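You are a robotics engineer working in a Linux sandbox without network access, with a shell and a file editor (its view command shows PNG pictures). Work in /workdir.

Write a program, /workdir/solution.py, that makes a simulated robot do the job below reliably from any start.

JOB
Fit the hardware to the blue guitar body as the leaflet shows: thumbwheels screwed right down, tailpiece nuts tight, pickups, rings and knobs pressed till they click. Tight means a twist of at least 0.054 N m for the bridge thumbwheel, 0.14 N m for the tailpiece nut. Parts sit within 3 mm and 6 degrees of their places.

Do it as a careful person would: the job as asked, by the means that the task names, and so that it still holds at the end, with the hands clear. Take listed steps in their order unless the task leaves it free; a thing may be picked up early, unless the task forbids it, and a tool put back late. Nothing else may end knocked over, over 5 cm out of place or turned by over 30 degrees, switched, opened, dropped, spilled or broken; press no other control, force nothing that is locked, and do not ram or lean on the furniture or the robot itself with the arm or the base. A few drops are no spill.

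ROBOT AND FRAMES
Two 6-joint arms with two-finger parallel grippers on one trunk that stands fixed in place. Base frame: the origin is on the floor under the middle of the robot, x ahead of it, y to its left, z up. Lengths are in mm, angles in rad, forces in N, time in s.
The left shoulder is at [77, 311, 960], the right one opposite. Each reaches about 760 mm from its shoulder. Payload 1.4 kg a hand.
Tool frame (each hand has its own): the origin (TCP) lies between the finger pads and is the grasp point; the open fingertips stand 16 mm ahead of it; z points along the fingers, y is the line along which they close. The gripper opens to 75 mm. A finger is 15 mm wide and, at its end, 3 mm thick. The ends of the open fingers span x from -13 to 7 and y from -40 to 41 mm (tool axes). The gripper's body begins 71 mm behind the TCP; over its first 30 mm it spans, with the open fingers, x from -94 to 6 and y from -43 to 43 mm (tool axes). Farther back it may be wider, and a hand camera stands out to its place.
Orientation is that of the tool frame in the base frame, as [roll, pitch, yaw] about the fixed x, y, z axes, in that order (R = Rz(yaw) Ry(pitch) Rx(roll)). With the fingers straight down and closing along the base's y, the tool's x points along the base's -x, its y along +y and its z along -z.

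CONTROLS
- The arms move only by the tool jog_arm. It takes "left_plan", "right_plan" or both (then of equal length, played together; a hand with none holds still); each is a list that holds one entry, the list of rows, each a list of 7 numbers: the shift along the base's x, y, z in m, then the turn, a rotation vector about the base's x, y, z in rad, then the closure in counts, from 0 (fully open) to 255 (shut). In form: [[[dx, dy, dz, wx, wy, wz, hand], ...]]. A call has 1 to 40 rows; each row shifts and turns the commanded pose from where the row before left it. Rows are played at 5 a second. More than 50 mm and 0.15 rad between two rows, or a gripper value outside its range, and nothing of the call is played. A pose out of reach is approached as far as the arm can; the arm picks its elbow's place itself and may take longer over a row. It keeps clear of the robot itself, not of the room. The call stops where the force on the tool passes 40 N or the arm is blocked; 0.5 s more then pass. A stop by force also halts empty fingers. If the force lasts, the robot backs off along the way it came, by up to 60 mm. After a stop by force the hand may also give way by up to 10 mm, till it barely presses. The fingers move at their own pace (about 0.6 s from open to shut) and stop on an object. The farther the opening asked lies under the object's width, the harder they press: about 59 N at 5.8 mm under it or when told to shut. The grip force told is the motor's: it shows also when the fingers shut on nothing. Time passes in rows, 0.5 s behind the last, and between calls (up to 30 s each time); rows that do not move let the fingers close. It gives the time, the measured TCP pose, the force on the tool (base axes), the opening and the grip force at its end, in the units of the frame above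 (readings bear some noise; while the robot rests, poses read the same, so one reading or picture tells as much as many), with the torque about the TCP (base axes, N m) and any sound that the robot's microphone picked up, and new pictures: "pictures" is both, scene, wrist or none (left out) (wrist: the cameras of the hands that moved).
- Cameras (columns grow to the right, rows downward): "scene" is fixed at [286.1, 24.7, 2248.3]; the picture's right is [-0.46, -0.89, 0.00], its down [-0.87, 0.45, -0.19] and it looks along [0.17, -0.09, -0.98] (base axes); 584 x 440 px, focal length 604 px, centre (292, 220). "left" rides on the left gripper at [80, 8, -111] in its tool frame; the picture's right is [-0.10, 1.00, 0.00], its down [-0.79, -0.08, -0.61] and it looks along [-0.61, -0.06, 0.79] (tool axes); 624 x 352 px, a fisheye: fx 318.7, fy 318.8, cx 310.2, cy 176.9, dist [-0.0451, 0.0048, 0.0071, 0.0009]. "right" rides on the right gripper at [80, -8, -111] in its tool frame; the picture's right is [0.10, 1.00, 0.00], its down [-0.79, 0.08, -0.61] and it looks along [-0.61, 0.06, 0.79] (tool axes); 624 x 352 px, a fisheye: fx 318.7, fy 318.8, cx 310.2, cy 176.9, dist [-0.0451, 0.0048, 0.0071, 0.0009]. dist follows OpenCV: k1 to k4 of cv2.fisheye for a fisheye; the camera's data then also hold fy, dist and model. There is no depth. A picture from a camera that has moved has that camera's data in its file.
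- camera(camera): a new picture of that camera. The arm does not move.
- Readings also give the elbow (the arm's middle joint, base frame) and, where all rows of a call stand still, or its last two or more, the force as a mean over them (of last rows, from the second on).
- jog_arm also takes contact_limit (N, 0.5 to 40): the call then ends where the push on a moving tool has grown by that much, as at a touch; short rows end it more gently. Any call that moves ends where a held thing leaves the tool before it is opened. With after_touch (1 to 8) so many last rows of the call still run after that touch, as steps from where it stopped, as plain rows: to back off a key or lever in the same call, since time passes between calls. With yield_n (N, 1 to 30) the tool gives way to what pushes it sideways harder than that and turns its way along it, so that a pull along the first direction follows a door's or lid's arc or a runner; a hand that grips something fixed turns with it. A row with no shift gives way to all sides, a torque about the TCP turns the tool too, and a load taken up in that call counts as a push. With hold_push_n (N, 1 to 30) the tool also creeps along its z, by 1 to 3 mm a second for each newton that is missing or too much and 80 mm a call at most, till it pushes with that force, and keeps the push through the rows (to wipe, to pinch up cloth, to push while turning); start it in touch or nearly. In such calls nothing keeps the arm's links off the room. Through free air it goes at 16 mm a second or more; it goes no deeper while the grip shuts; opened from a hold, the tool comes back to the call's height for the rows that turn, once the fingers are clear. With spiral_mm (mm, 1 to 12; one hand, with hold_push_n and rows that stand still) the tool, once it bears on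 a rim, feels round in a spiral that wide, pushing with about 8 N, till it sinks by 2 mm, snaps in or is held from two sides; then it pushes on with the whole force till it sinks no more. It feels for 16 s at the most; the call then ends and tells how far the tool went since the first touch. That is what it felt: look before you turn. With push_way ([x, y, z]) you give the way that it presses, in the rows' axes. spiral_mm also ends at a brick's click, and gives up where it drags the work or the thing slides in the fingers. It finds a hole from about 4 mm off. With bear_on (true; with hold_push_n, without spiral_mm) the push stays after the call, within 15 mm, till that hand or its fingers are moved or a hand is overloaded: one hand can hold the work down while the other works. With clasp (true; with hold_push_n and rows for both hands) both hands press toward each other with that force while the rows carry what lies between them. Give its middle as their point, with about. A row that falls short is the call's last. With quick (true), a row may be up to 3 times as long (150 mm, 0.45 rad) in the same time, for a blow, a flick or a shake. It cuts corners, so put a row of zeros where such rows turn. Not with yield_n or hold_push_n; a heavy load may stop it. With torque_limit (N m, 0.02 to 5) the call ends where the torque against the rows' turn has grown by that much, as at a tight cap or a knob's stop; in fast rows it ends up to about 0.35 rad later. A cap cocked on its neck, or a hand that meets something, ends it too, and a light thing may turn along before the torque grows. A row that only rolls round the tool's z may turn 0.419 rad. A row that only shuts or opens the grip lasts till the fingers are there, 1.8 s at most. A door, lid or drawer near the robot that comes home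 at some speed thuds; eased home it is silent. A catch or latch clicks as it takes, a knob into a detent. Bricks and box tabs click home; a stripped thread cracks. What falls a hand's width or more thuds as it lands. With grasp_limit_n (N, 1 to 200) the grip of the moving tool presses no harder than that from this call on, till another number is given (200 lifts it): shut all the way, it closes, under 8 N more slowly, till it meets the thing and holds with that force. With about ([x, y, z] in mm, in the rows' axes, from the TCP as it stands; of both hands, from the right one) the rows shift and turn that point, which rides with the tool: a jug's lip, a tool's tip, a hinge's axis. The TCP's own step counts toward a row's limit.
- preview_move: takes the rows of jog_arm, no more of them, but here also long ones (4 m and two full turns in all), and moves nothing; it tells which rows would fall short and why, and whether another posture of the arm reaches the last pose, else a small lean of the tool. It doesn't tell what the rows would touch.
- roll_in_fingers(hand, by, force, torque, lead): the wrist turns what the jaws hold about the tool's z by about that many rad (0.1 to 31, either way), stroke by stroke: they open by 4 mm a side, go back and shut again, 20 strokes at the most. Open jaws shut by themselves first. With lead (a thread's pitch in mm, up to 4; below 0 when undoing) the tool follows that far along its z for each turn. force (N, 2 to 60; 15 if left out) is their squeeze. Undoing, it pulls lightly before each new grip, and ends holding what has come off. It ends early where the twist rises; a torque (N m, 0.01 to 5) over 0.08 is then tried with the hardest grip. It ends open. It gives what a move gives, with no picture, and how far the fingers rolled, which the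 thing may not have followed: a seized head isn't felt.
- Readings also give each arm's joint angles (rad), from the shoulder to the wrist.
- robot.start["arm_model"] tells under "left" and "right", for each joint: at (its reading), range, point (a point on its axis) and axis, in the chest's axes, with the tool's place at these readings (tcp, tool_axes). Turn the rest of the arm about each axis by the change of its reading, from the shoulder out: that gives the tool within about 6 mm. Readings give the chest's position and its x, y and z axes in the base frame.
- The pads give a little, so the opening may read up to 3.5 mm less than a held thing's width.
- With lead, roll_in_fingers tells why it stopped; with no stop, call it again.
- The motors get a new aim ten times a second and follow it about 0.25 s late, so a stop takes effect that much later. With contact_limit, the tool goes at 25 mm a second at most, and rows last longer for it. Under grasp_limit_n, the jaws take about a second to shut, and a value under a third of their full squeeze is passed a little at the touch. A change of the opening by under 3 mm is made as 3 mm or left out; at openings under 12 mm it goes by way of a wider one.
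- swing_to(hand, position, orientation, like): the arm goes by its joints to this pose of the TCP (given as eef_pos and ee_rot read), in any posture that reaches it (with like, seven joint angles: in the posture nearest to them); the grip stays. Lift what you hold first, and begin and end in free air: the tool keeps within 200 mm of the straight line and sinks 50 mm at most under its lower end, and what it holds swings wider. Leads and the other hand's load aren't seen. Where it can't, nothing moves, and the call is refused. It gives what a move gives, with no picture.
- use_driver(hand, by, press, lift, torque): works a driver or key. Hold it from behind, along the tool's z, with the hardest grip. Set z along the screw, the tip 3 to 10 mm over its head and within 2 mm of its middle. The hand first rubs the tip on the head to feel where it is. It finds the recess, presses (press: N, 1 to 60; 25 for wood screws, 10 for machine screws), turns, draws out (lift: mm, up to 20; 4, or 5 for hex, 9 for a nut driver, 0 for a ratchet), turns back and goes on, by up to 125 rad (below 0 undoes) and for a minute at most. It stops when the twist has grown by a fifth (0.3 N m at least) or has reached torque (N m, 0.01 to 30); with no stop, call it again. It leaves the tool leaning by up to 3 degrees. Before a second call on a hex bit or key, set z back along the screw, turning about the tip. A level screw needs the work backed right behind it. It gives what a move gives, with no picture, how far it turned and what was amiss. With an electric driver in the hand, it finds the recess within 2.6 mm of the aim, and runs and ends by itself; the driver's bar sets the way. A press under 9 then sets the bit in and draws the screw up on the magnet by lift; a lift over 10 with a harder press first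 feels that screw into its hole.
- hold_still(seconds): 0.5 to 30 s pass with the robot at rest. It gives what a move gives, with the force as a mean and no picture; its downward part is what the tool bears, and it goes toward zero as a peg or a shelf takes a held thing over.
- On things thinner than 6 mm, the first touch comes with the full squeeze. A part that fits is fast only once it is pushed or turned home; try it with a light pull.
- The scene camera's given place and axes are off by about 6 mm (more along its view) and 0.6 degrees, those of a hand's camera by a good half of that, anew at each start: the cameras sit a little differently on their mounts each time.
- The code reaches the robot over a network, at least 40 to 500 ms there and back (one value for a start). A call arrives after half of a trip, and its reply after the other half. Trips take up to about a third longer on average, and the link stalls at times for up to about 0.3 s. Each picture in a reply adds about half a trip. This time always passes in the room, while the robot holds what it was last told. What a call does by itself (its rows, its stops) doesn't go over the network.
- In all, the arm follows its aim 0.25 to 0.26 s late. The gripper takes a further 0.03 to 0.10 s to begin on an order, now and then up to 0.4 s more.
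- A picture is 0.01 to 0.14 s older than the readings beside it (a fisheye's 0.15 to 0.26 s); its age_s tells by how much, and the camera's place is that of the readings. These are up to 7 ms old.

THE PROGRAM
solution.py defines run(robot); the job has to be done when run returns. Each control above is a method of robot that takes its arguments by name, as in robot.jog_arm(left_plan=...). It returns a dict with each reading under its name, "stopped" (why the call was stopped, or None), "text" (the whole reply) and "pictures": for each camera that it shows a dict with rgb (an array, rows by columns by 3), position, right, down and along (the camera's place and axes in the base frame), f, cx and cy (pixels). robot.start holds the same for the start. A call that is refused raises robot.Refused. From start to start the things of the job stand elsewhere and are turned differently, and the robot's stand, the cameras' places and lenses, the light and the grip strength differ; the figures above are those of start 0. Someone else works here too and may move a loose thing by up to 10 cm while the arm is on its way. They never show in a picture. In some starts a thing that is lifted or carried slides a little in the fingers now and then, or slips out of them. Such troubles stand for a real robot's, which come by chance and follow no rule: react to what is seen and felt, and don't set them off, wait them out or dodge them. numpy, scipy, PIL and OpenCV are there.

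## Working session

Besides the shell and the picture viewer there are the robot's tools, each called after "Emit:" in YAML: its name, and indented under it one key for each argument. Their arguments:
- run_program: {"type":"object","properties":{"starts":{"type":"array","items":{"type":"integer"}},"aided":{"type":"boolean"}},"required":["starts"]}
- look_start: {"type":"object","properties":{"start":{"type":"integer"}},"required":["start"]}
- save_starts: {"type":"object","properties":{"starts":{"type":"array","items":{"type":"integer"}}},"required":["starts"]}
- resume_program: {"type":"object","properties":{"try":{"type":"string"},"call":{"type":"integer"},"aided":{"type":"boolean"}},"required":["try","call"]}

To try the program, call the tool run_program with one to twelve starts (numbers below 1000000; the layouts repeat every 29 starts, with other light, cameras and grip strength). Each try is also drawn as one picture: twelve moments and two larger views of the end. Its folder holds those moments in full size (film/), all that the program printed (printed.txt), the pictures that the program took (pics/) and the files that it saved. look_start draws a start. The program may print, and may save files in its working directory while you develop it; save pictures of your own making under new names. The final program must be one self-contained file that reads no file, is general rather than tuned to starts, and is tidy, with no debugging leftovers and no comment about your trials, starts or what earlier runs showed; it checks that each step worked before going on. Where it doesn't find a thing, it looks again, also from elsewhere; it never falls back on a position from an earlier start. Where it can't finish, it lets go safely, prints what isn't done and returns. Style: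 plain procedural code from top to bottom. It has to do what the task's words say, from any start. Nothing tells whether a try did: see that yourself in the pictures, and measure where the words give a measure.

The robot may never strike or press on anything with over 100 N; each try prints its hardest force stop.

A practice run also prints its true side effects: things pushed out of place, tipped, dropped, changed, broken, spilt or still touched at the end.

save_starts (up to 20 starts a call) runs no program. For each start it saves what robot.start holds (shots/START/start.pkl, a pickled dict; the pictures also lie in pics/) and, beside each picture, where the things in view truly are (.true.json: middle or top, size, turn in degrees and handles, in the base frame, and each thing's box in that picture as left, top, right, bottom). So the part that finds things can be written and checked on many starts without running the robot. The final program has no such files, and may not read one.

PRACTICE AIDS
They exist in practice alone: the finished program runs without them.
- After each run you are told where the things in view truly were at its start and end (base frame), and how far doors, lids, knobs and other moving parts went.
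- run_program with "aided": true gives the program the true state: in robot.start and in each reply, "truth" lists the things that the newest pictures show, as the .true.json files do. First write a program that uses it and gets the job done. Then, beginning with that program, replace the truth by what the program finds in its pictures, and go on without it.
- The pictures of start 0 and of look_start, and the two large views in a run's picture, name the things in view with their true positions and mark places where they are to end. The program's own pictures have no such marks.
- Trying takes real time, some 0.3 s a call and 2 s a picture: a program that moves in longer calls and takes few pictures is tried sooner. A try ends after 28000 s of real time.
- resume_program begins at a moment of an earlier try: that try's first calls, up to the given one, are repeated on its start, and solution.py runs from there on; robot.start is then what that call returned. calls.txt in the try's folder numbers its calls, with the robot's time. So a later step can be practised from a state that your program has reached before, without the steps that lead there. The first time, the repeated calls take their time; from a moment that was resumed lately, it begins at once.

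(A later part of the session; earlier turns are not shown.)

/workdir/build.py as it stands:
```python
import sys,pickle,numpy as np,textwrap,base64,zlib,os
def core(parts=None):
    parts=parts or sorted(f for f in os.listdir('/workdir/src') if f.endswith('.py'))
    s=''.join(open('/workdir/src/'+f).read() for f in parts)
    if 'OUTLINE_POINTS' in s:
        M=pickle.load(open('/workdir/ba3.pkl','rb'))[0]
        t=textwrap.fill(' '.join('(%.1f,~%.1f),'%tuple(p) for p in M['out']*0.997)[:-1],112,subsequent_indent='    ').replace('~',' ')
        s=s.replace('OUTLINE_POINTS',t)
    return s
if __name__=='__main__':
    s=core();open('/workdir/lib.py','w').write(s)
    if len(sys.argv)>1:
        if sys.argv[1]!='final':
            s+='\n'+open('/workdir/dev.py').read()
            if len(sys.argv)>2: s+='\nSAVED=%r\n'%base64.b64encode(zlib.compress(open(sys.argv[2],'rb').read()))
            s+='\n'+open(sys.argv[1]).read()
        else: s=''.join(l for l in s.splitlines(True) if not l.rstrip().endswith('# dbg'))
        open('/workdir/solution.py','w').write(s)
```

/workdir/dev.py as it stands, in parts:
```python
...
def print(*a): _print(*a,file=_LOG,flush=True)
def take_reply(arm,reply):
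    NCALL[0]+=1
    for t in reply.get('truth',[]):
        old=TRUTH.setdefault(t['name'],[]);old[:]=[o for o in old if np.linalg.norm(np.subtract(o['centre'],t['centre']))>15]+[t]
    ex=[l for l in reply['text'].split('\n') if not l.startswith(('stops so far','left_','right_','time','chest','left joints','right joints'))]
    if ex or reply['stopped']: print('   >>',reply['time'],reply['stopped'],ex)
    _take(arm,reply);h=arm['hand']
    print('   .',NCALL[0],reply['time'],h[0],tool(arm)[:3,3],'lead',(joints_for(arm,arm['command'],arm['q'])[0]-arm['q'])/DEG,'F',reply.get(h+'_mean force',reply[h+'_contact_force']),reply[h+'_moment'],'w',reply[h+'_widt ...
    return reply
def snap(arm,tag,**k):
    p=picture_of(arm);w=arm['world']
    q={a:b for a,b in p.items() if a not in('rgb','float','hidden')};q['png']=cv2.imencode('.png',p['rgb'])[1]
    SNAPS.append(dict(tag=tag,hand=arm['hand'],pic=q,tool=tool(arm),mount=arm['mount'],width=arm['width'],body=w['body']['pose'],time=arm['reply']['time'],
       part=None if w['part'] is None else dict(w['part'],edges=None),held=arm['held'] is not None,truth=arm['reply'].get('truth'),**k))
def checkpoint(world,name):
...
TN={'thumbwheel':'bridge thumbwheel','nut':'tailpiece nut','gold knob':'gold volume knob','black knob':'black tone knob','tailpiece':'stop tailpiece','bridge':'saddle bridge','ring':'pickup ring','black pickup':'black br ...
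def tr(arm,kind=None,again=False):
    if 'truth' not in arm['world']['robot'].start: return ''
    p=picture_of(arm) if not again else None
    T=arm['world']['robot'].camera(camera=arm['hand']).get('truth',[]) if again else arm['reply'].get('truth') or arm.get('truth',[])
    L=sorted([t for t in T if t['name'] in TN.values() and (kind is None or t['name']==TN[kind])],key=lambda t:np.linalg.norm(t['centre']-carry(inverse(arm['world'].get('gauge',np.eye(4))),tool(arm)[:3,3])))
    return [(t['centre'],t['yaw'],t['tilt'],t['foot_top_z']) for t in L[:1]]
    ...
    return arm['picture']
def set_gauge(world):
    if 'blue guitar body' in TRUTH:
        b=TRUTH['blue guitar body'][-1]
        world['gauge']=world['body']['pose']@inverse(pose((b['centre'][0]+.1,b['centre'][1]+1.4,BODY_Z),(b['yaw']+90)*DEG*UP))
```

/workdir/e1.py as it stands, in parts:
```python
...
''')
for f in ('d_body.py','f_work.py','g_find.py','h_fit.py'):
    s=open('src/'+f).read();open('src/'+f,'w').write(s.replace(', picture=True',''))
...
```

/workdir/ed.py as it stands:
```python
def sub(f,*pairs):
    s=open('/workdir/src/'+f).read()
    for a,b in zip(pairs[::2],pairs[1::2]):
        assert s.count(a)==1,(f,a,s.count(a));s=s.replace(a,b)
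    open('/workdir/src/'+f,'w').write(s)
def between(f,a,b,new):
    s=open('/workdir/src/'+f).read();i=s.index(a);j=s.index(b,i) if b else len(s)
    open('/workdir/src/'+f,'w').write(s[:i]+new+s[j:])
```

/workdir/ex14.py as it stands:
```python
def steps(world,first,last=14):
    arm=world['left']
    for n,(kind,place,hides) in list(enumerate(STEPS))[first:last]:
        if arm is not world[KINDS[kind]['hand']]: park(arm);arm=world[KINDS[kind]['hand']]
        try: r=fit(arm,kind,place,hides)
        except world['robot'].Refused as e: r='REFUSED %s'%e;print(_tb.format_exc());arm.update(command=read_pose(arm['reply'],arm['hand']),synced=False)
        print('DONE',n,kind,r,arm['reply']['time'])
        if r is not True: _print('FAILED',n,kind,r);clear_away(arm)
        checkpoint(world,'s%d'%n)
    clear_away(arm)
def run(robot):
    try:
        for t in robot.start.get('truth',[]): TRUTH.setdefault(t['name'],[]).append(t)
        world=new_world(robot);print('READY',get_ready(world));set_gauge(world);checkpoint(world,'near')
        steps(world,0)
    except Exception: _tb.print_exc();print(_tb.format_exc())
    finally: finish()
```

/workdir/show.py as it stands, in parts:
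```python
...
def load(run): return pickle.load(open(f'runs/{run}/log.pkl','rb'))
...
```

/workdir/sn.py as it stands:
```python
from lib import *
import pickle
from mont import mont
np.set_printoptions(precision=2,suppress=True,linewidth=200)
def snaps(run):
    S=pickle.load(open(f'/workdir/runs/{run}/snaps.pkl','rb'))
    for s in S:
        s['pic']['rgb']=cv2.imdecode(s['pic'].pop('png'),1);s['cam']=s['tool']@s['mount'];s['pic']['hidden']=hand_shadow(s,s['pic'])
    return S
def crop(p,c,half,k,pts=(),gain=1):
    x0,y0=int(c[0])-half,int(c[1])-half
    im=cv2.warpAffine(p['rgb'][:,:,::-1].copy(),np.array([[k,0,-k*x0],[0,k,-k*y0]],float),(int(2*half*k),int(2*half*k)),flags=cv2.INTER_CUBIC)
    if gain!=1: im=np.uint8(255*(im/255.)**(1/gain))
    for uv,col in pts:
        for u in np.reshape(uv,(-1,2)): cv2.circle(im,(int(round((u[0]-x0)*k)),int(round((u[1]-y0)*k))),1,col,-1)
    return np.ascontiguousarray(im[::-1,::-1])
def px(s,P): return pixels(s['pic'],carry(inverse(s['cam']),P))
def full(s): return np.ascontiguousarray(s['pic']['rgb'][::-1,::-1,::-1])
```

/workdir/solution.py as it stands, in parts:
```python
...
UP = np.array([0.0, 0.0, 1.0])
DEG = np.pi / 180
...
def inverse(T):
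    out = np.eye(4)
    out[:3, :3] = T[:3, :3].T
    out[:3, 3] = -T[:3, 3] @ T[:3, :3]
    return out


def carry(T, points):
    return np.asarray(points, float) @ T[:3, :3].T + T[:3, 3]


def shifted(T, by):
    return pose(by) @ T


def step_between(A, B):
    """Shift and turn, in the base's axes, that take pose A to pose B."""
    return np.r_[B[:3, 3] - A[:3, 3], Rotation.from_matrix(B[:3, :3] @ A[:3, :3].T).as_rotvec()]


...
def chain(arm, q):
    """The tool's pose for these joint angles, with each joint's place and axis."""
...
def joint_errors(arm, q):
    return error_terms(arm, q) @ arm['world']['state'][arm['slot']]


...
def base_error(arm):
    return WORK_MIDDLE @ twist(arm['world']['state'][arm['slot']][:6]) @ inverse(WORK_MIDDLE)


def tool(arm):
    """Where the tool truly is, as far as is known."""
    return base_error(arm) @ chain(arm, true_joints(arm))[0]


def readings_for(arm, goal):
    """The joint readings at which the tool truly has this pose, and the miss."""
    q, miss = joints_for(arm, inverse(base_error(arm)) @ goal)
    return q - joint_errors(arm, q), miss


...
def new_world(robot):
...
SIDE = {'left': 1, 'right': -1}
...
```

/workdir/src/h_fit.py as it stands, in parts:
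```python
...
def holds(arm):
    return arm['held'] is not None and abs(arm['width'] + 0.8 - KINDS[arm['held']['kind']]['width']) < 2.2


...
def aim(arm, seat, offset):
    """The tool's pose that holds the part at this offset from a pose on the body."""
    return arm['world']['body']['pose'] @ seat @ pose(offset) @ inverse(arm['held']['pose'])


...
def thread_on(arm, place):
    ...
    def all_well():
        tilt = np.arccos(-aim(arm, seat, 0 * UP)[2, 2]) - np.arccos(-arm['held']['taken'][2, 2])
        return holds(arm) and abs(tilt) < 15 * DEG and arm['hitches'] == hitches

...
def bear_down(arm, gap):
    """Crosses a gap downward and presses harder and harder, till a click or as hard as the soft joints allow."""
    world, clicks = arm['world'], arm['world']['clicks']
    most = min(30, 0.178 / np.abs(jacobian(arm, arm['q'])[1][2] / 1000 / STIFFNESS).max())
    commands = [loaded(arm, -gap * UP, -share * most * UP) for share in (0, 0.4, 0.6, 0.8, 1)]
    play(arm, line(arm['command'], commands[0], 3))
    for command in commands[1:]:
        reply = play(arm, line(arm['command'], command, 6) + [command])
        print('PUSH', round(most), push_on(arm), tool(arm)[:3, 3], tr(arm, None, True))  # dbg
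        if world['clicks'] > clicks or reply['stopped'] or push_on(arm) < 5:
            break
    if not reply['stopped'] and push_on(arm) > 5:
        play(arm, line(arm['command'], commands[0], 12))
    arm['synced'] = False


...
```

```bash
cd /workdir; cat > e2.py <<'E'
from ed import *
sub('h_fit.py','''        tilt = np.arccos(-aim(arm, seat, 0 * UP)[2, 2]) - np.arccos(-arm['held']['taken'][2, 2])
        return holds(arm) and abs(tilt) < 15 * DEG and''','''        tipped = np.cross(arm['held']['pose'][:3, 2], arm['held']['taken'][2, :3])[1]
        return holds(arm) and abs(tipped) < 15 * DEG and''')
s=open('dev.py').read()
i=s.index('def tr(arm');j=s.index('def set_gauge')
s=s[:i]+'''class Proxy:
    def __init__(s,r): s.r=r;s.truth=[]
    def __getattr__(s,k): return getattr(s.r,k)
    def camera(s,**k):
        r=s.r.camera(**k);s.truth=r.get('truth',[]);PICS[0]+=1;return r
PICS=[0];CAP=[4000]
def tr(arm,kind=None,again=False):
    R=arm['world']['robot']
    if 'truth' not in R.start: return ''
    if again: R.camera(camera=arm['hand'])
    L=sorted([t for t in R.truth if t['name'] in TN.values() and (kind is None or t['name']==TN[kind])],key=lambda t:np.linalg.norm(t['centre']-carry(inverse(arm['world'].get('gauge',np.eye(4))),tool(arm)[:3,3])))
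    return [(t['centre'],t['yaw'],t['tilt'],t['foot_top_z']) for t in L[:1]]
'''+s[j:]
s=s.replace("    NCALL[0]+=1\n","    NCALL[0]+=1\n    if reply['time']>CAP[0]: raise RuntimeError('time cap')\n")
s=s.replace("cv2.imencode('.png',p['rgb'])","cv2.imencode('.png',np.uint8(p['rgb']))").replace("truth=arm['reply'].get('truth'),**k","truth=getattr(w['robot'],'truth',None),**k")
open('dev.py','w').write(s)
s=open('ex14.py').read().replace("world=new_world(robot)","world=new_world(Proxy(robot))").replace("r,arm['reply']['time'])","PICS[0],r,arm['reply']['time'])")
open('ex14.py','w').write(s)
sub('h_fit.py',"tr(arm, None, True))","world['clicks'])")
E
python3 e2.py; python3 build.py ex14.py; python3 -m pyflakes solution.py 2>/dev/null | head; cat > ik2.py <<'E'
from sn import *
import time
w,_=pickle.load(open('runs/023_start26/cp_s5.pkl','rb'))
for h in SIDE: w[h]['world']=w
arm=w['right']
S=pickle.load(open('runs/023_start26/snaps.pkl','rb'));T=S[96]['tool']
for up in (0,10,20,35,60,100):
    t=time.time();g=shifted(T,up*UP);q,m=readings_for(arm,g);print(up,q/DEG,round(m,3),step_between(g,base_error(arm)@chain(arm,q+joint_errors(arm,q))[0]),round(time.time()-t,4))
E
python3 ik2.py
```

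```text
0 [ 5.21 62.74 38.48 56.3  90.52  9.03] 0.0 [-0.25 -0.08 -0.13 -0.    0.   -0.  ] 0.0033
10 [ 5.21 63.16 35.38 58.97 90.52  9.02] 0.0 [-0.25 -0.08 -0.13 -0.    0.   -0.  ] 0.0025
20 [ 5.2  63.82 31.83 61.84 90.52  9.01] 0.146 [-0.34 -0.09 -0.15 -0.    0.   -0.  ] 0.003
35 [ 5.19 62.16 31.83 62.83 90.52  9.  ] 3.202 [-2.17 -0.28 -0.81  0.   -0.01  0.  ] 0.0022
60 [ 5.18 59.42 31.83 64.32 90.51  8.98] 8.895 [-5.53 -0.62 -2.28  0.   -0.03  0.  ] 0.0024
100 [ 5.15 55.13 31.83 66.32 90.49  8.93] 19.525 [-11.52  -1.24  -5.75   0.01  -0.07   0.  ] 0.0026
```

Emit:
run_program:
  starts: [4,11,14,17,18,19,21,25,26,27,28,1]
  aided: true

```text
start 4: the program ran to its end; ended at 4001 s after 3465 calls; force stops 0; side effects: build black is still touched; picture: runs/027_start4/film.png
truly, at the start (base frame, mm): saddle bridge middle [405.0, -319.0, 753.0], turned -92.0 degrees; stop tailpiece middle [408.0, -239.0, 753.0], turned -92.0 degrees; silver neck pickup middle [621.0, -327.0, 760.0], turned -92.0 degrees; pickup ring middle [516.0, -323.0, 750.0], turned -92.0 degrees; black bridge pickup middle [624.0, -247.0, 760.0], turned -92.0 degrees; pickup ring middle [519.0, -244.0, 750.0], turned -92.0 degrees; bridge thumbwheel middle [633.0, 426.0, 756.0], turned -90.0 degrees; tailpiece nut middle [522.0, 426.0, 753.0], turned 57.0 degrees; gold volume knob middle [537.0, 500.0, 748.0], turned 84.0 degrees; black tone knob middle [401.0, 432.0, 754.0], turned 24.0 degrees; bridge thumbwheel middle [633.0, 350.0, 756.0], turned -90.0 degrees; tailpiece nut middle [536.0, 330.0, 753.0], turned -93.0 degrees; gold volume knob middle [489.0, 341.0, 754.0], turned -160.0 degrees; black tone knob middle [402.0, 346.0, 754.0], turned 172.0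 degrees; hand microphone middle [233.0, 519.0, 774.0], turned 94.0 degrees; pick dish middle [30.0, 520.0, 765.0], turned 90.0 degrees
truly, at the end (base frame, mm): saddle bridge middle [461.0, 116.0, 795.0], turned -61.0 degrees; stop tailpiece middle [438.0, 157.0, 796.0], turned -61.0 degrees; silver neck pickup middle [530.0, -8.0, 783.0], turned -61.0 degrees; pickup ring middle [484.0, 75.0, 789.0], turned -62.0 degrees; black bridge pickup middle [484.0, 75.0, 783.0], turned -61.0 degrees; pickup ring middle [530.0, -8.0, 789.0], turned -61.0 degrees; bridge thumbwheel middle [507.0, 248.0, 788.0], turned -91.0 degrees; tailpiece nut middle [335.0, 285.0, 747.0], turned -96.0 degrees; gold volume knob middle [537.0, 500.0, 748.0], turned 84.0 degrees; black tone knob middle [400.0, 437.0, 754.0], turned 25.0 degrees; bridge thumbwheel middle [494.0, 240.0, 795.0], turned -30.0 degrees; tailpiece nut middle [394.0, 170.0, 794.0], turned -16.0 degrees; gold volume knob middle [489.0, 343.0, 754.0], turned -160.0 degrees; black tone knob middle [397.0, 368.0, 841.0], turned 165.0 degrees; knob tray middle [527.0, 391.0, 749.0], turned -89.0 degrees; hand microphone middle [233.0, 519.0, 774.0], turned 94.0 degrees
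truly, parts that move: cassette winder crank turns from 0 (shut) to 360 (open) degrees: -0 at the start, -0 to -0 on the way, -0 at the end
FAILED 1 thumbwheel False
FAILED 2 thumbwheel False
FAILED 3 bridge False
FAILED 4 nut False
FAILED 5 nut False
Traceback (most recent call last):
  File "solution.py", line 1440, in run
    steps(world,0)
    ~~~~~^^^^^^^^^
  File "solution.py", line 1430, in steps
    try: r=fit(arm,kind,place,hides)
           ~~~^^^^^^^^^^^^^^^^^^^^^^
  File "solution.py", line 1319, in fit
    if not set_on(arm, kind, place, hides):
           ~~~~~~^^^^^^^^^^^^^^^^^^^^^^^^^
  File "solution.py", line 1299, in set_on
    if not grasps or not take(arm, part, *grasps[attempt // 2 % len(grasps)]):
                         ~~~~^^^^^^^^^^^^^^^^^^^^^^^^^^^^^^^^^^^^^^^^^^^^^^^^
  File "solution.py", line 1058, in take
    rise(arm)
    ~~~~^^^^^
  File "solution.py", line 306, in rise
    move(arm, shifted(tool(arm), (height - tool(arm)[2, 3]) * UP))
    ~~~~^^^^^^^^^^^^^^^^^^^^^^^^^^^^^^^^^^^^^^^^^^^^^^^^^^^^^^^^^^
  File "solution.py", line 300, in move
    return play(arm, commands[1:])
  File "solution.py", line 273, in play
    reply = take_reply(arm, arm['world']['robot'].jog_arm(**plan, pictures='none', **options))
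  File "solution.py", line 1369, in take_reply
    if reply['time']>CAP[0]: raise RuntimeError('time cap')
                             ^^^^^^^^^^^^^^^^^^^^^^^^^^^^^^
RuntimeError: time cap

start 11: the program ran to its end; ended at 2788 s after 2065 calls; force stops 0; side effects: none; picture: runs/027_start11/film.png
truly, at the start (base frame, mm): saddle bridge middle [425.0, -328.0, 753.0], turned -90.0 degrees; stop tailpiece middle [425.0, -248.0, 753.0], turned -90.0 degrees; silver neck pickup middle [641.0, -328.0, 760.0], turned -90.0 degrees; pickup ring middle [536.0, -328.0, 750.0], turned -90.0 degrees; black bridge pickup middle [641.0, -248.0, 760.0], turned -90.0 degrees; pickup ring middle [536.0, -248.0, 750.0], turned -90.0 degrees; bridge thumbwheel middle [633.0, 426.0, 756.0], turned -90.0 degrees; tailpiece nut middle [596.0, 509.0, 747.0], turned 164.0 degrees; gold volume knob middle [493.0, 426.0, 754.0], turned -90.0 degrees; black tone knob middle [394.0, 453.0, 754.0], turned -167.0 degrees; bridge thumbwheel middle [633.0, 350.0, 756.0], turned -90.0 degrees; tailpiece nut middle [534.0, 323.0, 753.0], turned -111.0 degrees; gold volume knob middle [493.0, 350.0, 754.0], turned -90.0 degrees; black tone knob middle [421.0, 341.0, 754.0], turned 145.0 degrees; hand microphone middle [233.0, 519.0, 774.0], turned 94.0 degrees; pick dish middle [30.0, 520.0, 765.0], turned 90.0 degrees
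truly, at the end (base frame, mm): saddle bridge middle [455.0, 110.0, 801.0], turned -61.0 degrees; stop tailpiece middle [433.0, 151.0, 796.0], turned -62.0 degrees; silver neck pickup middle [525.0, -15.0, 783.0], turned -61.0 degrees; pickup ring middle [525.0, -15.0, 789.0], turned -62.0 degrees; black bridge pickup middle [479.0, 69.0, 783.0], turned -61.0 degrees; pickup ring middle [479.0, 69.0, 789.0], turned -61.0 degrees; bridge thumbwheel middle [489.0, 128.0, 791.0], turned -102.0 degrees; tailpiece nut middle [398.0, 132.0, 810.0], turned 99.0 degrees; gold volume knob middle [329.0, 66.0, 795.0], turned -161.0 degrees; black tone knob middle [308.0, 117.0, 795.0], turned 125.0 degrees; bridge thumbwheel middle [424.0, 93.0, 791.0], turned -117.0 degrees; tailpiece nut middle [470.0, 172.0, 810.0], turned -139.0 degrees; gold volume knob middle [385.0, 68.0, 795.0], turned -126.0 degrees; black tone knob middle [341.0, 158.0, 795.0], turned 117.0 degrees; hand microphone middle [233.0, 519.0, 774.0], turned 94.0 degrees; knob tray middle [528.0, 388.0, 749.0], turned -90.0 degrees

start 14: the program ran to its end; ended at 3244 s after 2520 calls; force stops 0; side effects: none; picture: runs/027_start14/film.png
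truly, at the start (base frame, mm): saddle bridge middle [375.0, -436.0, 753.0], turned -88.0 degrees; stop tailpiece middle [372.0, -356.0, 753.0], turned -88.0 degrees; silver neck pickup middle [590.0, -429.0, 760.0], turned -88.0 degrees; pickup ring middle [485.0, -433.0, 750.0], turned -88.0 degrees; black bridge pickup middle [588.0, -349.0, 760.0], turned -88.0 degrees; pickup ring middle [483.0, -353.0, 750.0], turned -88.0 degrees; bridge thumbwheel middle [583.0, 326.0, 756.0], turned -90.0 degrees; tailpiece nut middle [479.0, 325.0, 753.0], turned 99.0 degrees; gold volume knob middle [443.0, 326.0, 754.0], turned -90.0 degrees; black tone knob middle [348.0, 340.0, 754.0], turned 102.0 degrees; bridge thumbwheel middle [583.0, 250.0, 756.0], turned -90.0 degrees; tailpiece nut middle [529.0, 213.0, 753.0], turned -159.0 degrees; gold volume knob middle [443.0, 250.0, 754.0], turned -90.0 degrees; black tone knob middle [373.0, 250.0, 754.0], turned -90.0 degrees; hand microphone middle [183.0, 419.0, 774.0], turned 94.0 degrees; cassette winder crank middle [190.0, 634.0, 792.0], turned to -0.0 degrees (shut 0.0, open 360.0)
truly, at the end (base frame, mm): saddle bridge middle [413.0, 11.0, 801.0], turned -62.0 degrees; stop tailpiece middle [390.0, 52.0, 796.0], turned -62.0 degrees; silver neck pickup middle [481.0, -114.0, 783.0], turned -62.0 degrees; pickup ring middle [481.0, -114.0, 789.0], turned -61.0 degrees; black bridge pickup middle [436.0, -30.0, 783.0], turned -62.0 degrees; pickup ring middle [436.0, -30.0, 789.0], turned -62.0 degrees; bridge thumbwheel middle [380.0, -6.0, 791.0], turned 106.0 degrees; tailpiece nut middle [426.0, 73.0, 810.0], turned 56.0 degrees; gold volume knob middle [285.0, -32.0, 795.0], turned -146.0 degrees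; black tone knob middle [298.0, 60.0, 796.0], turned 58.0 degrees; bridge thumbwheel middle [445.0, 29.0, 791.0], turned -125.0 degrees; tailpiece nut middle [354.0, 34.0, 810.0], turned 149.0 degrees; gold volume knob middle [341.0, -30.0, 795.0], turned -132.0 degrees; black tone knob middle [265.0, 19.0, 796.0], turned -143.0 degrees; hand microphone middle [183.0, 419.0, 774.0], turned 94.0 degrees; pickup tray middle [476.0, -393.0, 746.0], turned -88.0 degrees
truly, parts that move: cassette winder crank turns from 0 (shut) to 360 (open) degrees: -0 at the start, -0 to -0 on the way, -0 at the end
FAILED 10 black knob False
FAILED 11 black knob False

start 17: the program ran to its end; ended at 4002 s after 3171 calls; force stops 0; side effects: build bridge is still touched; picture: runs/027_start17/film.png
truly, at the start (base frame, mm): saddle bridge middle [375.0, -428.0, 753.0], turned -90.0 degrees; stop tailpiece middle [375.0, -348.0, 753.0], turned -90.0 degrees; silver neck pickup middle [603.0, -405.0, 760.0], turned 94.0 degrees; pickup ring middle [486.0, -428.0, 750.0], turned -90.0 degrees; black bridge pickup middle [591.0, -348.0, 760.0], turned -90.0 degrees; pickup ring middle [486.0, -348.0, 750.0], turned -90.0 degrees; bridge thumbwheel middle [583.0, 326.0, 756.0], turned -90.0 degrees; tailpiece nut middle [530.0, 412.0, 747.0], turned 79.0 degrees; gold volume knob middle [436.0, 406.0, 748.0], turned -4.0 degrees; black tone knob middle [357.0, 339.0, 754.0], turned -138.0 degrees; bridge thumbwheel middle [583.0, 250.0, 756.0], turned -90.0 degrees; tailpiece nut middle [529.0, 263.0, 753.0], turned 148.0 degrees; gold volume knob middle [443.0, 250.0, 754.0], turned -90.0 degrees; black tone knob middle [350.0, 227.0, 754.0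], turned -28.0 degrees; hand microphone middle [183.0, 419.0, 774.0], turned 94.0 degrees; cassette winder crank middle [190.0, 634.0, 792.0], turned to -0.0 degrees (shut 0.0, open 360.0)
truly, at the end (base frame, mm): saddle bridge middle [411.0, 7.0, 804.0], turned -62.0 degrees; silver neck pickup middle [603.0, -405.0, 760.0], turned 93.0 degrees; black bridge pickup middle [591.0, -348.0, 760.0], turned -90.0 degrees; pickup ring middle [486.0, -348.0, 750.0], turned -90.0 degrees; bridge thumbwheel middle [377.0, -10.0, 791.0], turned -134.0 degrees; tailpiece nut middle [530.0, 412.0, 747.0], turned 79.0 degrees; gold volume knob middle [436.0, 406.0, 748.0], turned -4.0 degrees; black tone knob middle [357.0, 339.0, 754.0], turned -138.0 degrees; bridge thumbwheel middle [443.0, 25.0, 791.0], turned -127.0 degrees; tailpiece nut middle [529.0, 263.0, 753.0], turned 148.0 degrees; gold volume knob middle [443.0, 250.0, 754.0], turned -90.0 degrees; black tone knob middle [350.0, 227.0, 754.0], turned -28.0 degrees; blue guitar body middle [440.0, -49.0, 777.0], turned -62.0 degrees; hand microphone middle [183.0, 419.0, 774.0], turned 94.0 degrees; knob tray middle [478.0, 288.0, 749.0], turned -90.0 degrees; cassette winder crank middle [190.0, 634.0, 792.0], turned to -0.0 degrees (shut 0.0, open 360.0)
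truly, parts that move: cassette winder crank turns from 0 (shut) to 360 (open) degrees: -0 at the start, -0 to -0 on the way, -0 at the end
FAILED 0 tailpiece False
Traceback (most recent call last):
  File "solution.py", line 1440, in run
    steps(world,0)
    ~~~~~^^^^^^^^^
  File "solution.py", line 1430, in steps
    try: r=fit(arm,kind,place,hides)
           ~~~^^^^^^^^^^^^^^^^^^^^^^
  File "solution.py", line 1319, in fit
    if not set_on(arm, kind, place, hides):
           ~~~~~~^^^^^^^^^^^^^^^^^^^^^^^^^
  File "solution.py", line 1303, in set_on
    on = thread_on(arm, place)
  File "solution.py", line 1127, in thread_on
    look(arm)
    ~~~~^^^^^
  File "solution.py", line 806, in look
    return seek(arm, arm['world']['body'], spreads, 0.62)
  File "solution.py", line 796, in seek
    share = track(arm, thing, tries, enough)
  File "solution.py", line 555, in track
    world, picture = arm['world'], picture_of(arm)
                                   ~~~~~~~~~~^^^^^
  File "solution.py", line 514, in picture_of
    now = read_pose(take_reply(arm, robot.hold_still(seconds=0.5)), hand)
                    ~~~~~~~~~~^^^^^^^^^^^^^^^^^^^^^^^^^^^^^^^^^^^^
  File "solution.py", line 1369, in take_reply
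    if reply['time']>CAP[0]: raise RuntimeError('time cap')
                             ^^^^^^^^^^^^^^^^^^^^^^^^^^^^^^
RuntimeError: time cap

start 18: the program ran to its end; ended at 2327 s after 2379 calls; force stops 0; side effects: none; picture: runs/027_start18/film.png
truly, at the start (base frame, mm): saddle bridge middle [391.0, -432.0, 753.0], turned -91.0 degrees; stop tailpiece middle [392.0, -352.0, 753.0], turned -91.0 degrees; silver neck pickup middle [607.0, -434.0, 760.0], turned -91.0 degrees; pickup ring middle [502.0, -433.0, 750.0], turned -91.0 degrees; black bridge pickup middle [608.0, -354.0, 760.0], turned -91.0 degrees; pickup ring middle [503.0, -353.0, 750.0], turned -91.0 degrees; bridge thumbwheel middle [583.0, 326.0, 756.0], turned -90.0 degrees; tailpiece nut middle [513.0, 326.0, 753.0], turned -90.0 degrees; gold volume knob middle [486.0, 403.0, 748.0], turned 9.0 degrees; black tone knob middle [353.0, 333.0, 754.0], turned 150.0 degrees; bridge thumbwheel middle [583.0, 250.0, 756.0], turned -90.0 degrees; tailpiece nut middle [505.0, 262.0, 753.0], turned 104.0 degrees; gold volume knob middle [450.0, 234.0, 754.0], turned -121.0 degrees; black tone knob middle [373.0, 250.0, 754.0], turned -90.0 degrees; knob tray middle [478.0, 288.0, 749.0], turned -90.0 degrees; pickup tray middle [495.0, -393.0, 746.0], turned -91.0 degrees
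truly, at the end (base frame, mm): saddle bridge middle [412.0, 7.0, 801.0], turned -62.0 degrees; stop tailpiece middle [390.0, 48.0, 796.0], turned -62.0 degrees; silver neck pickup middle [480.0, -118.0, 783.0], turned -62.0 degrees; pickup ring middle [480.0, -118.0, 789.0], turned -62.0 degrees; black bridge pickup middle [435.0, -34.0, 783.0], turned -62.0 degrees; pickup ring middle [435.0, -34.0, 789.0], turned -62.0 degrees; bridge thumbwheel middle [380.0, -9.0, 791.0], turned -135.0 degrees; tailpiece nut middle [354.0, 30.0, 810.0], turned -154.0 degrees; gold volume knob middle [285.0, -35.0, 795.0], turned -47.0 degrees; black tone knob middle [298.0, 57.0, 795.0], turned 105.0 degrees; bridge thumbwheel middle [445.0, 25.0, 791.0], turned -128.0 degrees; tailpiece nut middle [389.0, 72.0, 793.0], turned 73.0 degrees; gold volume knob middle [341.0, -34.0, 795.0], turned -170.0 degrees; black tone knob middle [264.0, 16.0, 795.0], turned -144.0 degrees; hand microphone middle [183.0, 419.0, 774.0], turned 94.0 degrees; pickup tray middle [495.0, -393.0, 746.0], turned -91.0 degrees
FAILED 4 nut False

start 19: the program ran to its end; ended at 3343 s after 3497 calls; force stops 0; side effects: none; picture: runs/027_start19/film.png
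truly, at the start (base frame, mm): saddle bridge middle [391.0, -432.0, 753.0], turned -88.0 degrees; stop tailpiece middle [388.0, -352.0, 753.0], turned -88.0 degrees; silver neck pickup middle [598.0, -413.0, 760.0], turned -101.0 degrees; pickup ring middle [502.0, -428.0, 750.0], turned -88.0 degrees; black bridge pickup middle [604.0, -343.0, 760.0], turned -88.0 degrees; pickup ring middle [499.0, -348.0, 750.0], turned -88.0 degrees; bridge thumbwheel middle [583.0, 326.0, 756.0], turned -90.0 degrees; tailpiece nut middle [491.0, 312.0, 753.0], turned -117.0 degrees; gold volume knob middle [373.0, 406.0, 748.0], turned -82.0 degrees; black tone knob middle [350.0, 354.0, 754.0], turned 136.0 degrees; bridge thumbwheel middle [583.0, 250.0, 756.0], turned -90.0 degrees; tailpiece nut middle [530.0, 273.0, 753.0], turned -109.0 degrees; gold volume knob middle [443.0, 250.0, 754.0], turned -90.0 degrees; black tone knob middle [387.0, 248.0, 754.0], turned 63.0 degrees; hand microphone middle [184.0, 419.0, 774.0], turned 94.0 degrees; cassette winder crank middle [190.0, 634.0, 792.0], turned to -0.0 degrees (shut 0.0, open 360.0)
truly, at the end (base frame, mm): saddle bridge middle [409.0, 8.0, 801.0], turned -62.0 degrees; stop tailpiece middle [386.0, 49.0, 796.0], turned -61.0 degrees; silver neck pickup middle [480.0, -116.0, 783.0], turned -61.0 degrees; pickup ring middle [502.0, -428.0, 750.0], turned -88.0 degrees; black bridge pickup middle [433.0, -33.0, 783.0], turned -61.0 degrees; pickup ring middle [499.0, -348.0, 750.0], turned -88.0 degrees; bridge thumbwheel middle [377.0, -10.0, 791.0], turned 111.0 degrees; tailpiece nut middle [350.0, 29.0, 810.0], turned -171.0 degrees; gold volume knob middle [283.0, -38.0, 795.0], turned 131.0 degrees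; black tone knob middle [294.0, 55.0, 795.0], turned 89.0 degrees; bridge thumbwheel middle [441.0, 27.0, 791.0], turned -140.0 degrees; tailpiece nut middle [422.0, 70.0, 810.0], turned -151.0 degrees; gold volume knob middle [338.0, -35.0, 795.0], turned -141.0 degrees; black tone knob middle [261.0, 13.0, 795.0], turned 8.0 degrees; pickup tray middle [493.0, -388.0, 746.0], turned -88.0 degrees; knob tray middle [478.0, 289.0, 749.0], turned -90.0 degrees
truly, parts that move: cassette winder crank turns from 0 (shut) to 360 (open) degrees: -0 at the start, -0 to -0 on the way, -0 at the end
FAILED 8 ring False
FAILED 9 ring False

start 21: the program ran to its end; ended at 2077 s after 1896 calls; force stops 0; side effects: none; picture: runs/027_start21/film.png
truly, at the start (base frame, mm): saddle bridge middle [398.0, -390.0, 753.0], turned -88.0 degrees; stop tailpiece middle [396.0, -310.0, 753.0], turned -88.0 degrees; silver neck pickup middle [614.0, -383.0, 760.0], turned -88.0 degrees; pickup ring middle [509.0, -387.0, 750.0], turned -88.0 degrees; black bridge pickup middle [612.0, -303.0, 760.0], turned -88.0 degrees; pickup ring middle [507.0, -307.0, 750.0], turned -88.0 degrees; bridge thumbwheel middle [583.0, 376.0, 756.0], turned -90.0 degrees; tailpiece nut middle [483.0, 398.0, 753.0], turned 142.0 degrees; gold volume knob middle [443.0, 376.0, 754.0], turned -90.0 degrees; black tone knob middle [394.0, 409.0, 754.0], turned 37.0 degrees; bridge thumbwheel middle [583.0, 300.0, 756.0], turned -90.0 degrees; tailpiece nut middle [546.0, 303.0, 753.0], turned -143.0 degrees; gold volume knob middle [421.0, 302.0, 754.0], turned 80.0 degrees; black tone knob middle [370.0, 269.0, 754.0], turned -96.0 degrees; pickup tray middle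 [500.0, -347.0, 746.0], turned -88.0 degrees; knob tray middle [478.0, 338.0, 749.0], turned -90.0 degrees
truly, at the end (base frame, mm): saddle bridge middle [408.0, 60.0, 801.0], turned -60.0 degrees; stop tailpiece middle [384.0, 101.0, 796.0], turned -60.0 degrees; silver neck pickup middle [479.0, -63.0, 783.0], turned -60.0 degrees; pickup ring middle [479.0, -63.0, 789.0], turned -60.0 degrees; black bridge pickup middle [432.0, 20.0, 783.0], turned -61.0 degrees; pickup ring middle [432.0, 20.0, 789.0], turned -60.0 degrees; bridge thumbwheel middle [376.0, 43.0, 791.0], turned -130.0 degrees; tailpiece nut middle [349.0, 82.0, 810.0], turned 95.0 degrees; gold volume knob middle [338.0, 18.0, 796.0], turned -137.0 degrees; black tone knob middle [260.0, 65.0, 795.0], turned -43.0 degrees; bridge thumbwheel middle [440.0, 80.0, 791.0], turned -119.0 degrees; tailpiece nut middle [420.0, 122.0, 810.0], turned 179.0 degrees; gold volume knob middle [282.0, 14.0, 795.0], turned 28.0 degrees; black tone knob middle [292.0, 107.0, 796.0], turned -128.0 degrees; knob tray middle [477.0, 337.0, 749.0], turned -90.0 degrees; pickup tray middle [500.0, -347.0, 746.0], turned -88.0 degrees
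FAILED 10 black knob False
FAILED 12 gold knob False

start 25: the program ran to its end; ended at 2834 s after 2068 calls; force stops 0; side effects: none; picture: runs/027_start25/film.png
truly, at the start (base frame, mm): saddle bridge middle [431.0, -434.0, 753.0], turned -88.0 degrees; stop tailpiece middle [429.0, -354.0, 753.0], turned -88.0 degrees; silver neck pickup middle [647.0, -427.0, 760.0], turned -88.0 degrees; pickup ring middle [542.0, -431.0, 750.0], turned -88.0 degrees; black bridge pickup middle [645.0, -347.0, 760.0], turned -88.0 degrees; pickup ring middle [540.0, -351.0, 750.0], turned -88.0 degrees; bridge thumbwheel middle [633.0, 326.0, 756.0], turned -90.0 degrees; tailpiece nut middle [582.0, 311.0, 753.0], turned -85.0 degrees; gold volume knob middle [549.0, 417.0, 748.0], turned 93.0 degrees; black tone knob middle [409.0, 398.0, 748.0], turned -71.0 degrees; bridge thumbwheel middle [633.0, 250.0, 756.0], turned -90.0 degrees; tailpiece nut middle [563.0, 250.0, 753.0], turned -90.0 degrees; gold volume knob middle [521.0, 225.0, 754.0], turned 103.0 degrees; black tone knob middle [423.0, 250.0, 754.0], turned -90.0 degrees; hand microphone middle [234.0, 419.0, 774.0], turned 94.0 degrees; cassette winder crank middle [240.0, 634.0, 792.0], turned to -0.0 degrees (shut 0.0, open 360.0)
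truly, at the end (base frame, mm): saddle bridge middle [461.0, 5.0, 801.0], turned -61.0 degrees; stop tailpiece middle [438.0, 46.0, 796.0], turned -61.0 degrees; silver neck pickup middle [532.0, -119.0, 783.0], turned -61.0 degrees; pickup ring middle [532.0, -119.0, 789.0], turned -61.0 degrees; black bridge pickup middle [485.0, -36.0, 783.0], turned -61.0 degrees; pickup ring middle [485.0, -36.0, 789.0], turned -60.0 degrees; bridge thumbwheel middle [493.0, 24.0, 791.0], turned -124.0 degrees; tailpiece nut middle [402.0, 27.0, 810.0], turned -134.0 degrees; gold volume knob middle [335.0, -40.0, 795.0], turned 42.0 degrees; black tone knob middle [313.0, 10.0, 795.0], turned 149.0 degrees; bridge thumbwheel middle [429.0, -12.0, 791.0], turned -129.0 degrees; tailpiece nut middle [474.0, 67.0, 810.0], turned -129.0 degrees; gold volume knob middle [390.0, -38.0, 795.0], turned 57.0 degrees; black tone knob middle [346.0, 52.0, 795.0], turned -132.0 degrees; hand microphone middle [234.0, 419.0, 774.0], turned 94.0 degrees; pickup tray middle [533.0, -391.0, 746.0], turned -88.0 degrees
truly, parts that move: cassette winder crank turns from 0 (shut) to 360 (open) degrees: -0 at the start, -0 to -0 on the way, -0 at the end

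start 26: the program ran to its end; ended at 2663 s after 2051 calls; force stops 1, the hardest at 40 N; side effects: none; picture: runs/027_start26/film.png
truly, at the start (base frame, mm): saddle bridge middle [389.0, -323.0, 753.0], turned -90.0 degrees; stop tailpiece middle [389.0, -243.0, 753.0], turned -90.0 degrees; silver neck pickup middle [615.0, -336.0, 760.0], turned 73.0 degrees; pickup ring middle [500.0, -323.0, 750.0], turned -90.0 degrees; black bridge pickup middle [605.0, -244.0, 760.0], turned -90.0 degrees; pickup ring middle [500.0, -243.0, 750.0], turned -90.0 degrees; bridge thumbwheel middle [583.0, 426.0, 756.0], turned -90.0 degrees; tailpiece nut middle [540.0, 448.0, 753.0], turned 29.0 degrees; gold volume knob middle [342.0, 505.0, 748.0], turned 11.0 degrees; black tone knob middle [369.0, 448.0, 754.0], turned 122.0 degrees; bridge thumbwheel middle [583.0, 350.0, 756.0], turned -90.0 degrees; tailpiece nut middle [526.0, 335.0, 753.0], turned 17.0 degrees; gold volume knob middle [448.0, 331.0, 754.0], turned 122.0 degrees; black tone knob middle [373.0, 350.0, 754.0], turned -90.0 degrees; hand microphone middle [184.0, 519.0, 774.0], turned 94.0 degrees; cassette winder crank middle [190.0, 734.0, 792.0], turned to -0.0 degrees (shut 0.0, open 360.0)
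truly, at the end (base frame, mm): saddle bridge middle [406.0, 103.0, 801.0], turned -60.0 degrees; stop tailpiece middle [383.0, 143.0, 796.0], turned -60.0 degrees; silver neck pickup middle [479.0, -19.0, 783.0], turned 120.0 degrees; pickup ring middle [431.0, 63.0, 789.0], turned -59.0 degrees; black bridge pickup middle [431.0, 63.0, 783.0], turned -60.0 degrees; pickup ring middle [479.0, -19.0, 789.0], turned -59.0 degrees; bridge thumbwheel middle [375.0, 85.0, 791.0], turned -126.0 degrees; tailpiece nut middle [347.0, 124.0, 810.0], turned -64.0 degrees; gold volume knob middle [281.0, 56.0, 795.0], turned -99.0 degrees; black tone knob middle [290.0, 148.0, 795.0], turned 57.0 degrees; bridge thumbwheel middle [438.0, 123.0, 791.0], turned -119.0 degrees; tailpiece nut middle [418.0, 165.0, 810.0], turned -14.0 degrees; gold volume knob middle [336.0, 59.0, 795.0], turned 79.0 degrees; black tone knob middle [258.0, 106.0, 795.0], turned -137.0 degrees; knob tray middle [478.0, 388.0, 749.0], turned -90.0 degrees; hand microphone middle [184.0, 519.0, 774.0], turned 94.0 degrees
truly, parts that move: cassette winder crank turns from 0 (shut) to 360 (open) degrees: -0 at the start, -0 to -0 on the way, -0 at the end

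start 27: the program ran to its end; ended at 3550 s after 3450 calls; force stops 0; side effects: none; picture: runs/027_start27/film.png
truly, at the start (base frame, mm): saddle bridge middle [356.0, -430.0, 753.0], turned -92.0 degrees; stop tailpiece middle [359.0, -351.0, 753.0], turned -92.0 degrees; silver neck pickup middle [572.0, -439.0, 760.0], turned -92.0 degrees; pickup ring middle [467.0, -435.0, 750.0], turned -92.0 degrees; black bridge pickup middle [588.0, -365.0, 760.0], turned -8.0 degrees; pickup ring middle [470.0, -355.0, 750.0], turned -92.0 degrees; bridge thumbwheel middle [583.0, 326.0, 756.0], turned -90.0 degrees; tailpiece nut middle [526.0, 409.0, 747.0], turned 13.0 degrees; gold volume knob middle [432.0, 343.0, 754.0], turned -102.0 degrees; black tone knob middle [403.0, 408.0, 748.0], turned -129.0 degrees; bridge thumbwheel middle [583.0, 250.0, 756.0], turned -90.0 degrees; tailpiece nut middle [513.0, 250.0, 753.0], turned -90.0 degrees; gold volume knob middle [454.0, 227.0, 754.0], turned 155.0 degrees; black tone knob middle [366.0, 221.0, 754.0], turned -176.0 degrees; hand microphone middle [183.0, 419.0, 774.0], turned 94.0 degrees; cassette winder crank middle [190.0, 634.0, 792.0], turned to -0.0 degrees (shut 0.0, open 360.0)
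truly, at the end (base frame, mm): saddle bridge middle [477.0, 142.0, 801.0], turned -96.0 degrees; stop tailpiece middle [482.0, 188.0, 796.0], turned -97.0 degrees; silver neck pickup middle [459.0, 1.0, 783.0], turned -98.0 degrees; pickup ring middle [459.0, 1.0, 789.0], turned -98.0 degrees; black bridge pickup middle [471.0, 95.0, 783.0], turned -98.0 degrees; pickup ring middle [471.0, 95.0, 789.0], turned -98.0 degrees; bridge thumbwheel middle [441.0, 147.0, 791.0], turned -170.0 degrees; tailpiece nut middle [443.0, 194.0, 810.0], turned -47.0 degrees; gold volume knob middle [395.0, 150.0, 795.0], turned 167.0 degrees; black tone knob middle [362.0, 235.0, 795.0], turned 83.0 degrees; bridge thumbwheel middle [514.0, 137.0, 791.0], turned 90.0 degrees; tailpiece nut middle [524.0, 184.0, 810.0], turned -167.0 degrees; gold volume knob middle [429.0, 167.0, 800.0], turned 131.0 degrees; black tone knob middle [413.0, 249.0, 795.0], turned 94.0 degrees; hand microphone middle [183.0, 419.0, 774.0], turned 94.0 degrees; pickup tray middle [460.0, -394.0, 746.0], turned -92.0 degrees
truly, parts that move: cassette winder crank turns from 0 (shut) to 360 (open) degrees: -0 at the start, -0 to -0 on the way, -0 at the end
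FAILED 13 gold knob False

start 28: the program ran to its end; ended at 2407 s after 2118 calls; force stops 0; side effects: none; picture: runs/027_start28/film.png
truly, at the start (base frame, mm): saddle bridge middle [374.0, -486.0, 753.0], turned -88.0 degrees; stop tailpiece middle [372.0, -406.0, 753.0], turned -88.0 degrees; silver neck pickup middle [590.0, -481.0, 760.0], turned -88.0 degrees; pickup ring middle [485.0, -484.0, 750.0], turned -88.0 degrees; black bridge pickup middle [593.0, -411.0, 760.0], turned 8.0 degrees; pickup ring middle [483.0, -404.0, 750.0], turned -88.0 degrees; bridge thumbwheel middle [583.0, 276.0, 756.0], turned -90.0 degrees; tailpiece nut middle [542.0, 356.0, 747.0], turned -108.0 degrees; gold volume knob middle [509.0, 274.0, 754.0], turned 68.0 degrees; black tone knob middle [407.0, 348.0, 748.0], turned -96.0 degrees; bridge thumbwheel middle [583.0, 200.0, 756.0], turned -90.0 degrees; tailpiece nut middle [529.0, 171.0, 753.0], turned -132.0 degrees; gold volume knob middle [443.0, 200.0, 754.0], turned -90.0 degrees; black tone knob middle [390.0, 192.0, 754.0], turned 15.0 degrees; hand microphone middle [184.0, 369.0, 774.0], turned 94.0 degrees; cassette winder crank middle [190.0, 584.0, 792.0], turned to -0.0 degrees (shut 0.0, open 360.0)
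truly, at the end (base frame, mm): saddle bridge middle [410.0, -42.0, 801.0], turned -58.0 degrees; stop tailpiece middle [386.0, -2.0, 796.0], turned -59.0 degrees; silver neck pickup middle [485.0, -163.0, 783.0], turned -59.0 degrees; pickup ring middle [485.0, -163.0, 789.0], turned -59.0 degrees; black bridge pickup middle [435.0, -82.0, 783.0], turned -58.0 degrees; pickup ring middle [435.0, -82.0, 789.0], turned -59.0 degrees; bridge thumbwheel middle [442.0, -22.0, 791.0], turned -129.0 degrees; tailpiece nut middle [351.0, -22.0, 810.0], turned 129.0 degrees; gold volume knob middle [286.0, -91.0, 796.0], turned 6.0 degrees; black tone knob middle [293.0, 2.0, 796.0], turned 114.0 degrees; bridge thumbwheel middle [379.0, -60.0, 791.0], turned -137.0 degrees; tailpiece nut middle [421.0, 20.0, 810.0], turned -152.0 degrees; gold volume knob middle [341.0, -87.0, 795.0], turned -115.0 degrees; black tone knob middle [262.0, -41.0, 796.0], turned -30.0 degrees; hand microphone middle [184.0, 369.0, 774.0], turned 94.0 degrees; pickup tray middle [476.0, -444.0, 746.0], turned -88.0 degrees
truly, parts that move: cassette winder crank turns from 0 (shut) to 360 (open) degrees: -0 at the start, -0 to -0 on the way, -0 at the end
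FAILED 10 black knob False
FAILED 11 black knob False
FAILED 13 gold knob False

start 1: the program ran to its end; ended at 4002 s after 4339 calls; force stops 0; side effects: build bridge is still touched; picture: runs/027_start1/film.png
truly, at the start (base frame, mm): saddle bridge middle [359.0, -339.0, 753.0], turned -90.0 degrees; stop tailpiece middle [359.0, -259.0, 753.0], turned -90.0 degrees; silver neck pickup middle [586.0, -345.0, 760.0], turned -177.0 degrees; pickup ring middle [470.0, -339.0, 750.0], turned -90.0 degrees; black bridge pickup middle [575.0, -260.0, 760.0], turned -90.0 degrees; pickup ring middle [470.0, -259.0, 750.0], turned -90.0 degrees; bridge thumbwheel middle [583.0, 426.0, 756.0], turned -90.0 degrees; tailpiece nut middle [515.0, 454.0, 753.0], turned -93.0 degrees; gold volume knob middle [514.0, 506.0, 748.0], turned 93.0 degrees; black tone knob middle [386.0, 514.0, 748.0], turned -83.0 degrees; bridge thumbwheel middle [583.0, 350.0, 756.0], turned -90.0 degrees; tailpiece nut middle [513.0, 350.0, 753.0], turned -90.0 degrees; gold volume knob middle [437.0, 316.0, 754.0], turned 113.0 degrees; black tone knob middle [363.0, 344.0, 754.0], turned -170.0 degrees; knob tray middle [478.0, 388.0, 749.0], turned -90.0 degrees; blue guitar body middle [610.0, 50.0, 777.0], turned -90.0 degrees
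truly, at the end (base frame, mm): saddle bridge middle [409.0, 110.0, 814.0], turned -60.0 degrees; stop tailpiece middle [384.0, 151.0, 796.0], turned -60.0 degrees; silver neck pickup middle [586.0, -345.0, 760.0], turned -177.0 degrees; pickup ring middle [482.0, -341.0, 750.0], turned -92.0 degrees; black bridge pickup middle [575.0, -260.0, 760.0], turned -90.0 degrees; pickup ring middle [470.0, -259.0, 750.0], turned -90.0 degrees; bridge thumbwheel middle [376.0, 93.0, 791.0], turned -117.0 degrees; tailpiece nut middle [514.0, 456.0, 753.0], turned -93.0 degrees; gold volume knob middle [514.0, 506.0, 748.0], turned 93.0 degrees; black tone knob middle [386.0, 514.0, 748.0], turned -83.0 degrees; bridge thumbwheel middle [429.0, 122.0, 795.0], turned -140.0 degrees; tailpiece nut middle [512.0, 352.0, 753.0], turned -90.0 degrees; gold volume knob middle [437.0, 317.0, 754.0], turned 113.0 degrees; black tone knob middle [363.0, 345.0, 754.0], turned -169.0 degrees; blue guitar body middle [440.0, 57.0, 777.0], turned -60.0 degrees; knob tray middle [477.0, 390.0, 749.0], turned -89.0 degrees
FAILED 1 thumbwheel False
Traceback (most recent call last):
  File "solution.py", line 1440, in run
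    steps(world,0)
    ~~~~~^^^^^^^^^
  File "solution.py", line 1430, in steps
    try: r=fit(arm,kind,place,hides)
           ~~~^^^^^^^^^^^^^^^^^^^^^^
  File "solution.py", line 1319, in fit
    if not set_on(arm, kind, place, hides):
           ~~~~~~^^^^^^^^^^^^^^^^^^^^^^^^^
  File "solution.py", line 1303, in set_on
    on = thread_on(arm, place)
  File "solution.py", line 1120, in thread_on
    play(arm, line(arm['command'], touch, 3) + line(touch, bear, 4))
    ~~~~^^^^^^^^^^^^^^^^^^^^^^^^^^^^^^^^^^^^^^^^^^^^^^^^^^^^^^^^^^^^
  File "solution.py", line 273, in play
    reply = take_reply(arm, arm['world']['robot'].jog_arm(**plan, pictures='none', **options))
  File "solution.py", line 1369, in take_reply
    if reply['time']>CAP[0]: raise RuntimeError('time cap')
                             ^^^^^^^^^^^^^^^^^^^^^^^^^^^^^^
RuntimeError: time cap
```

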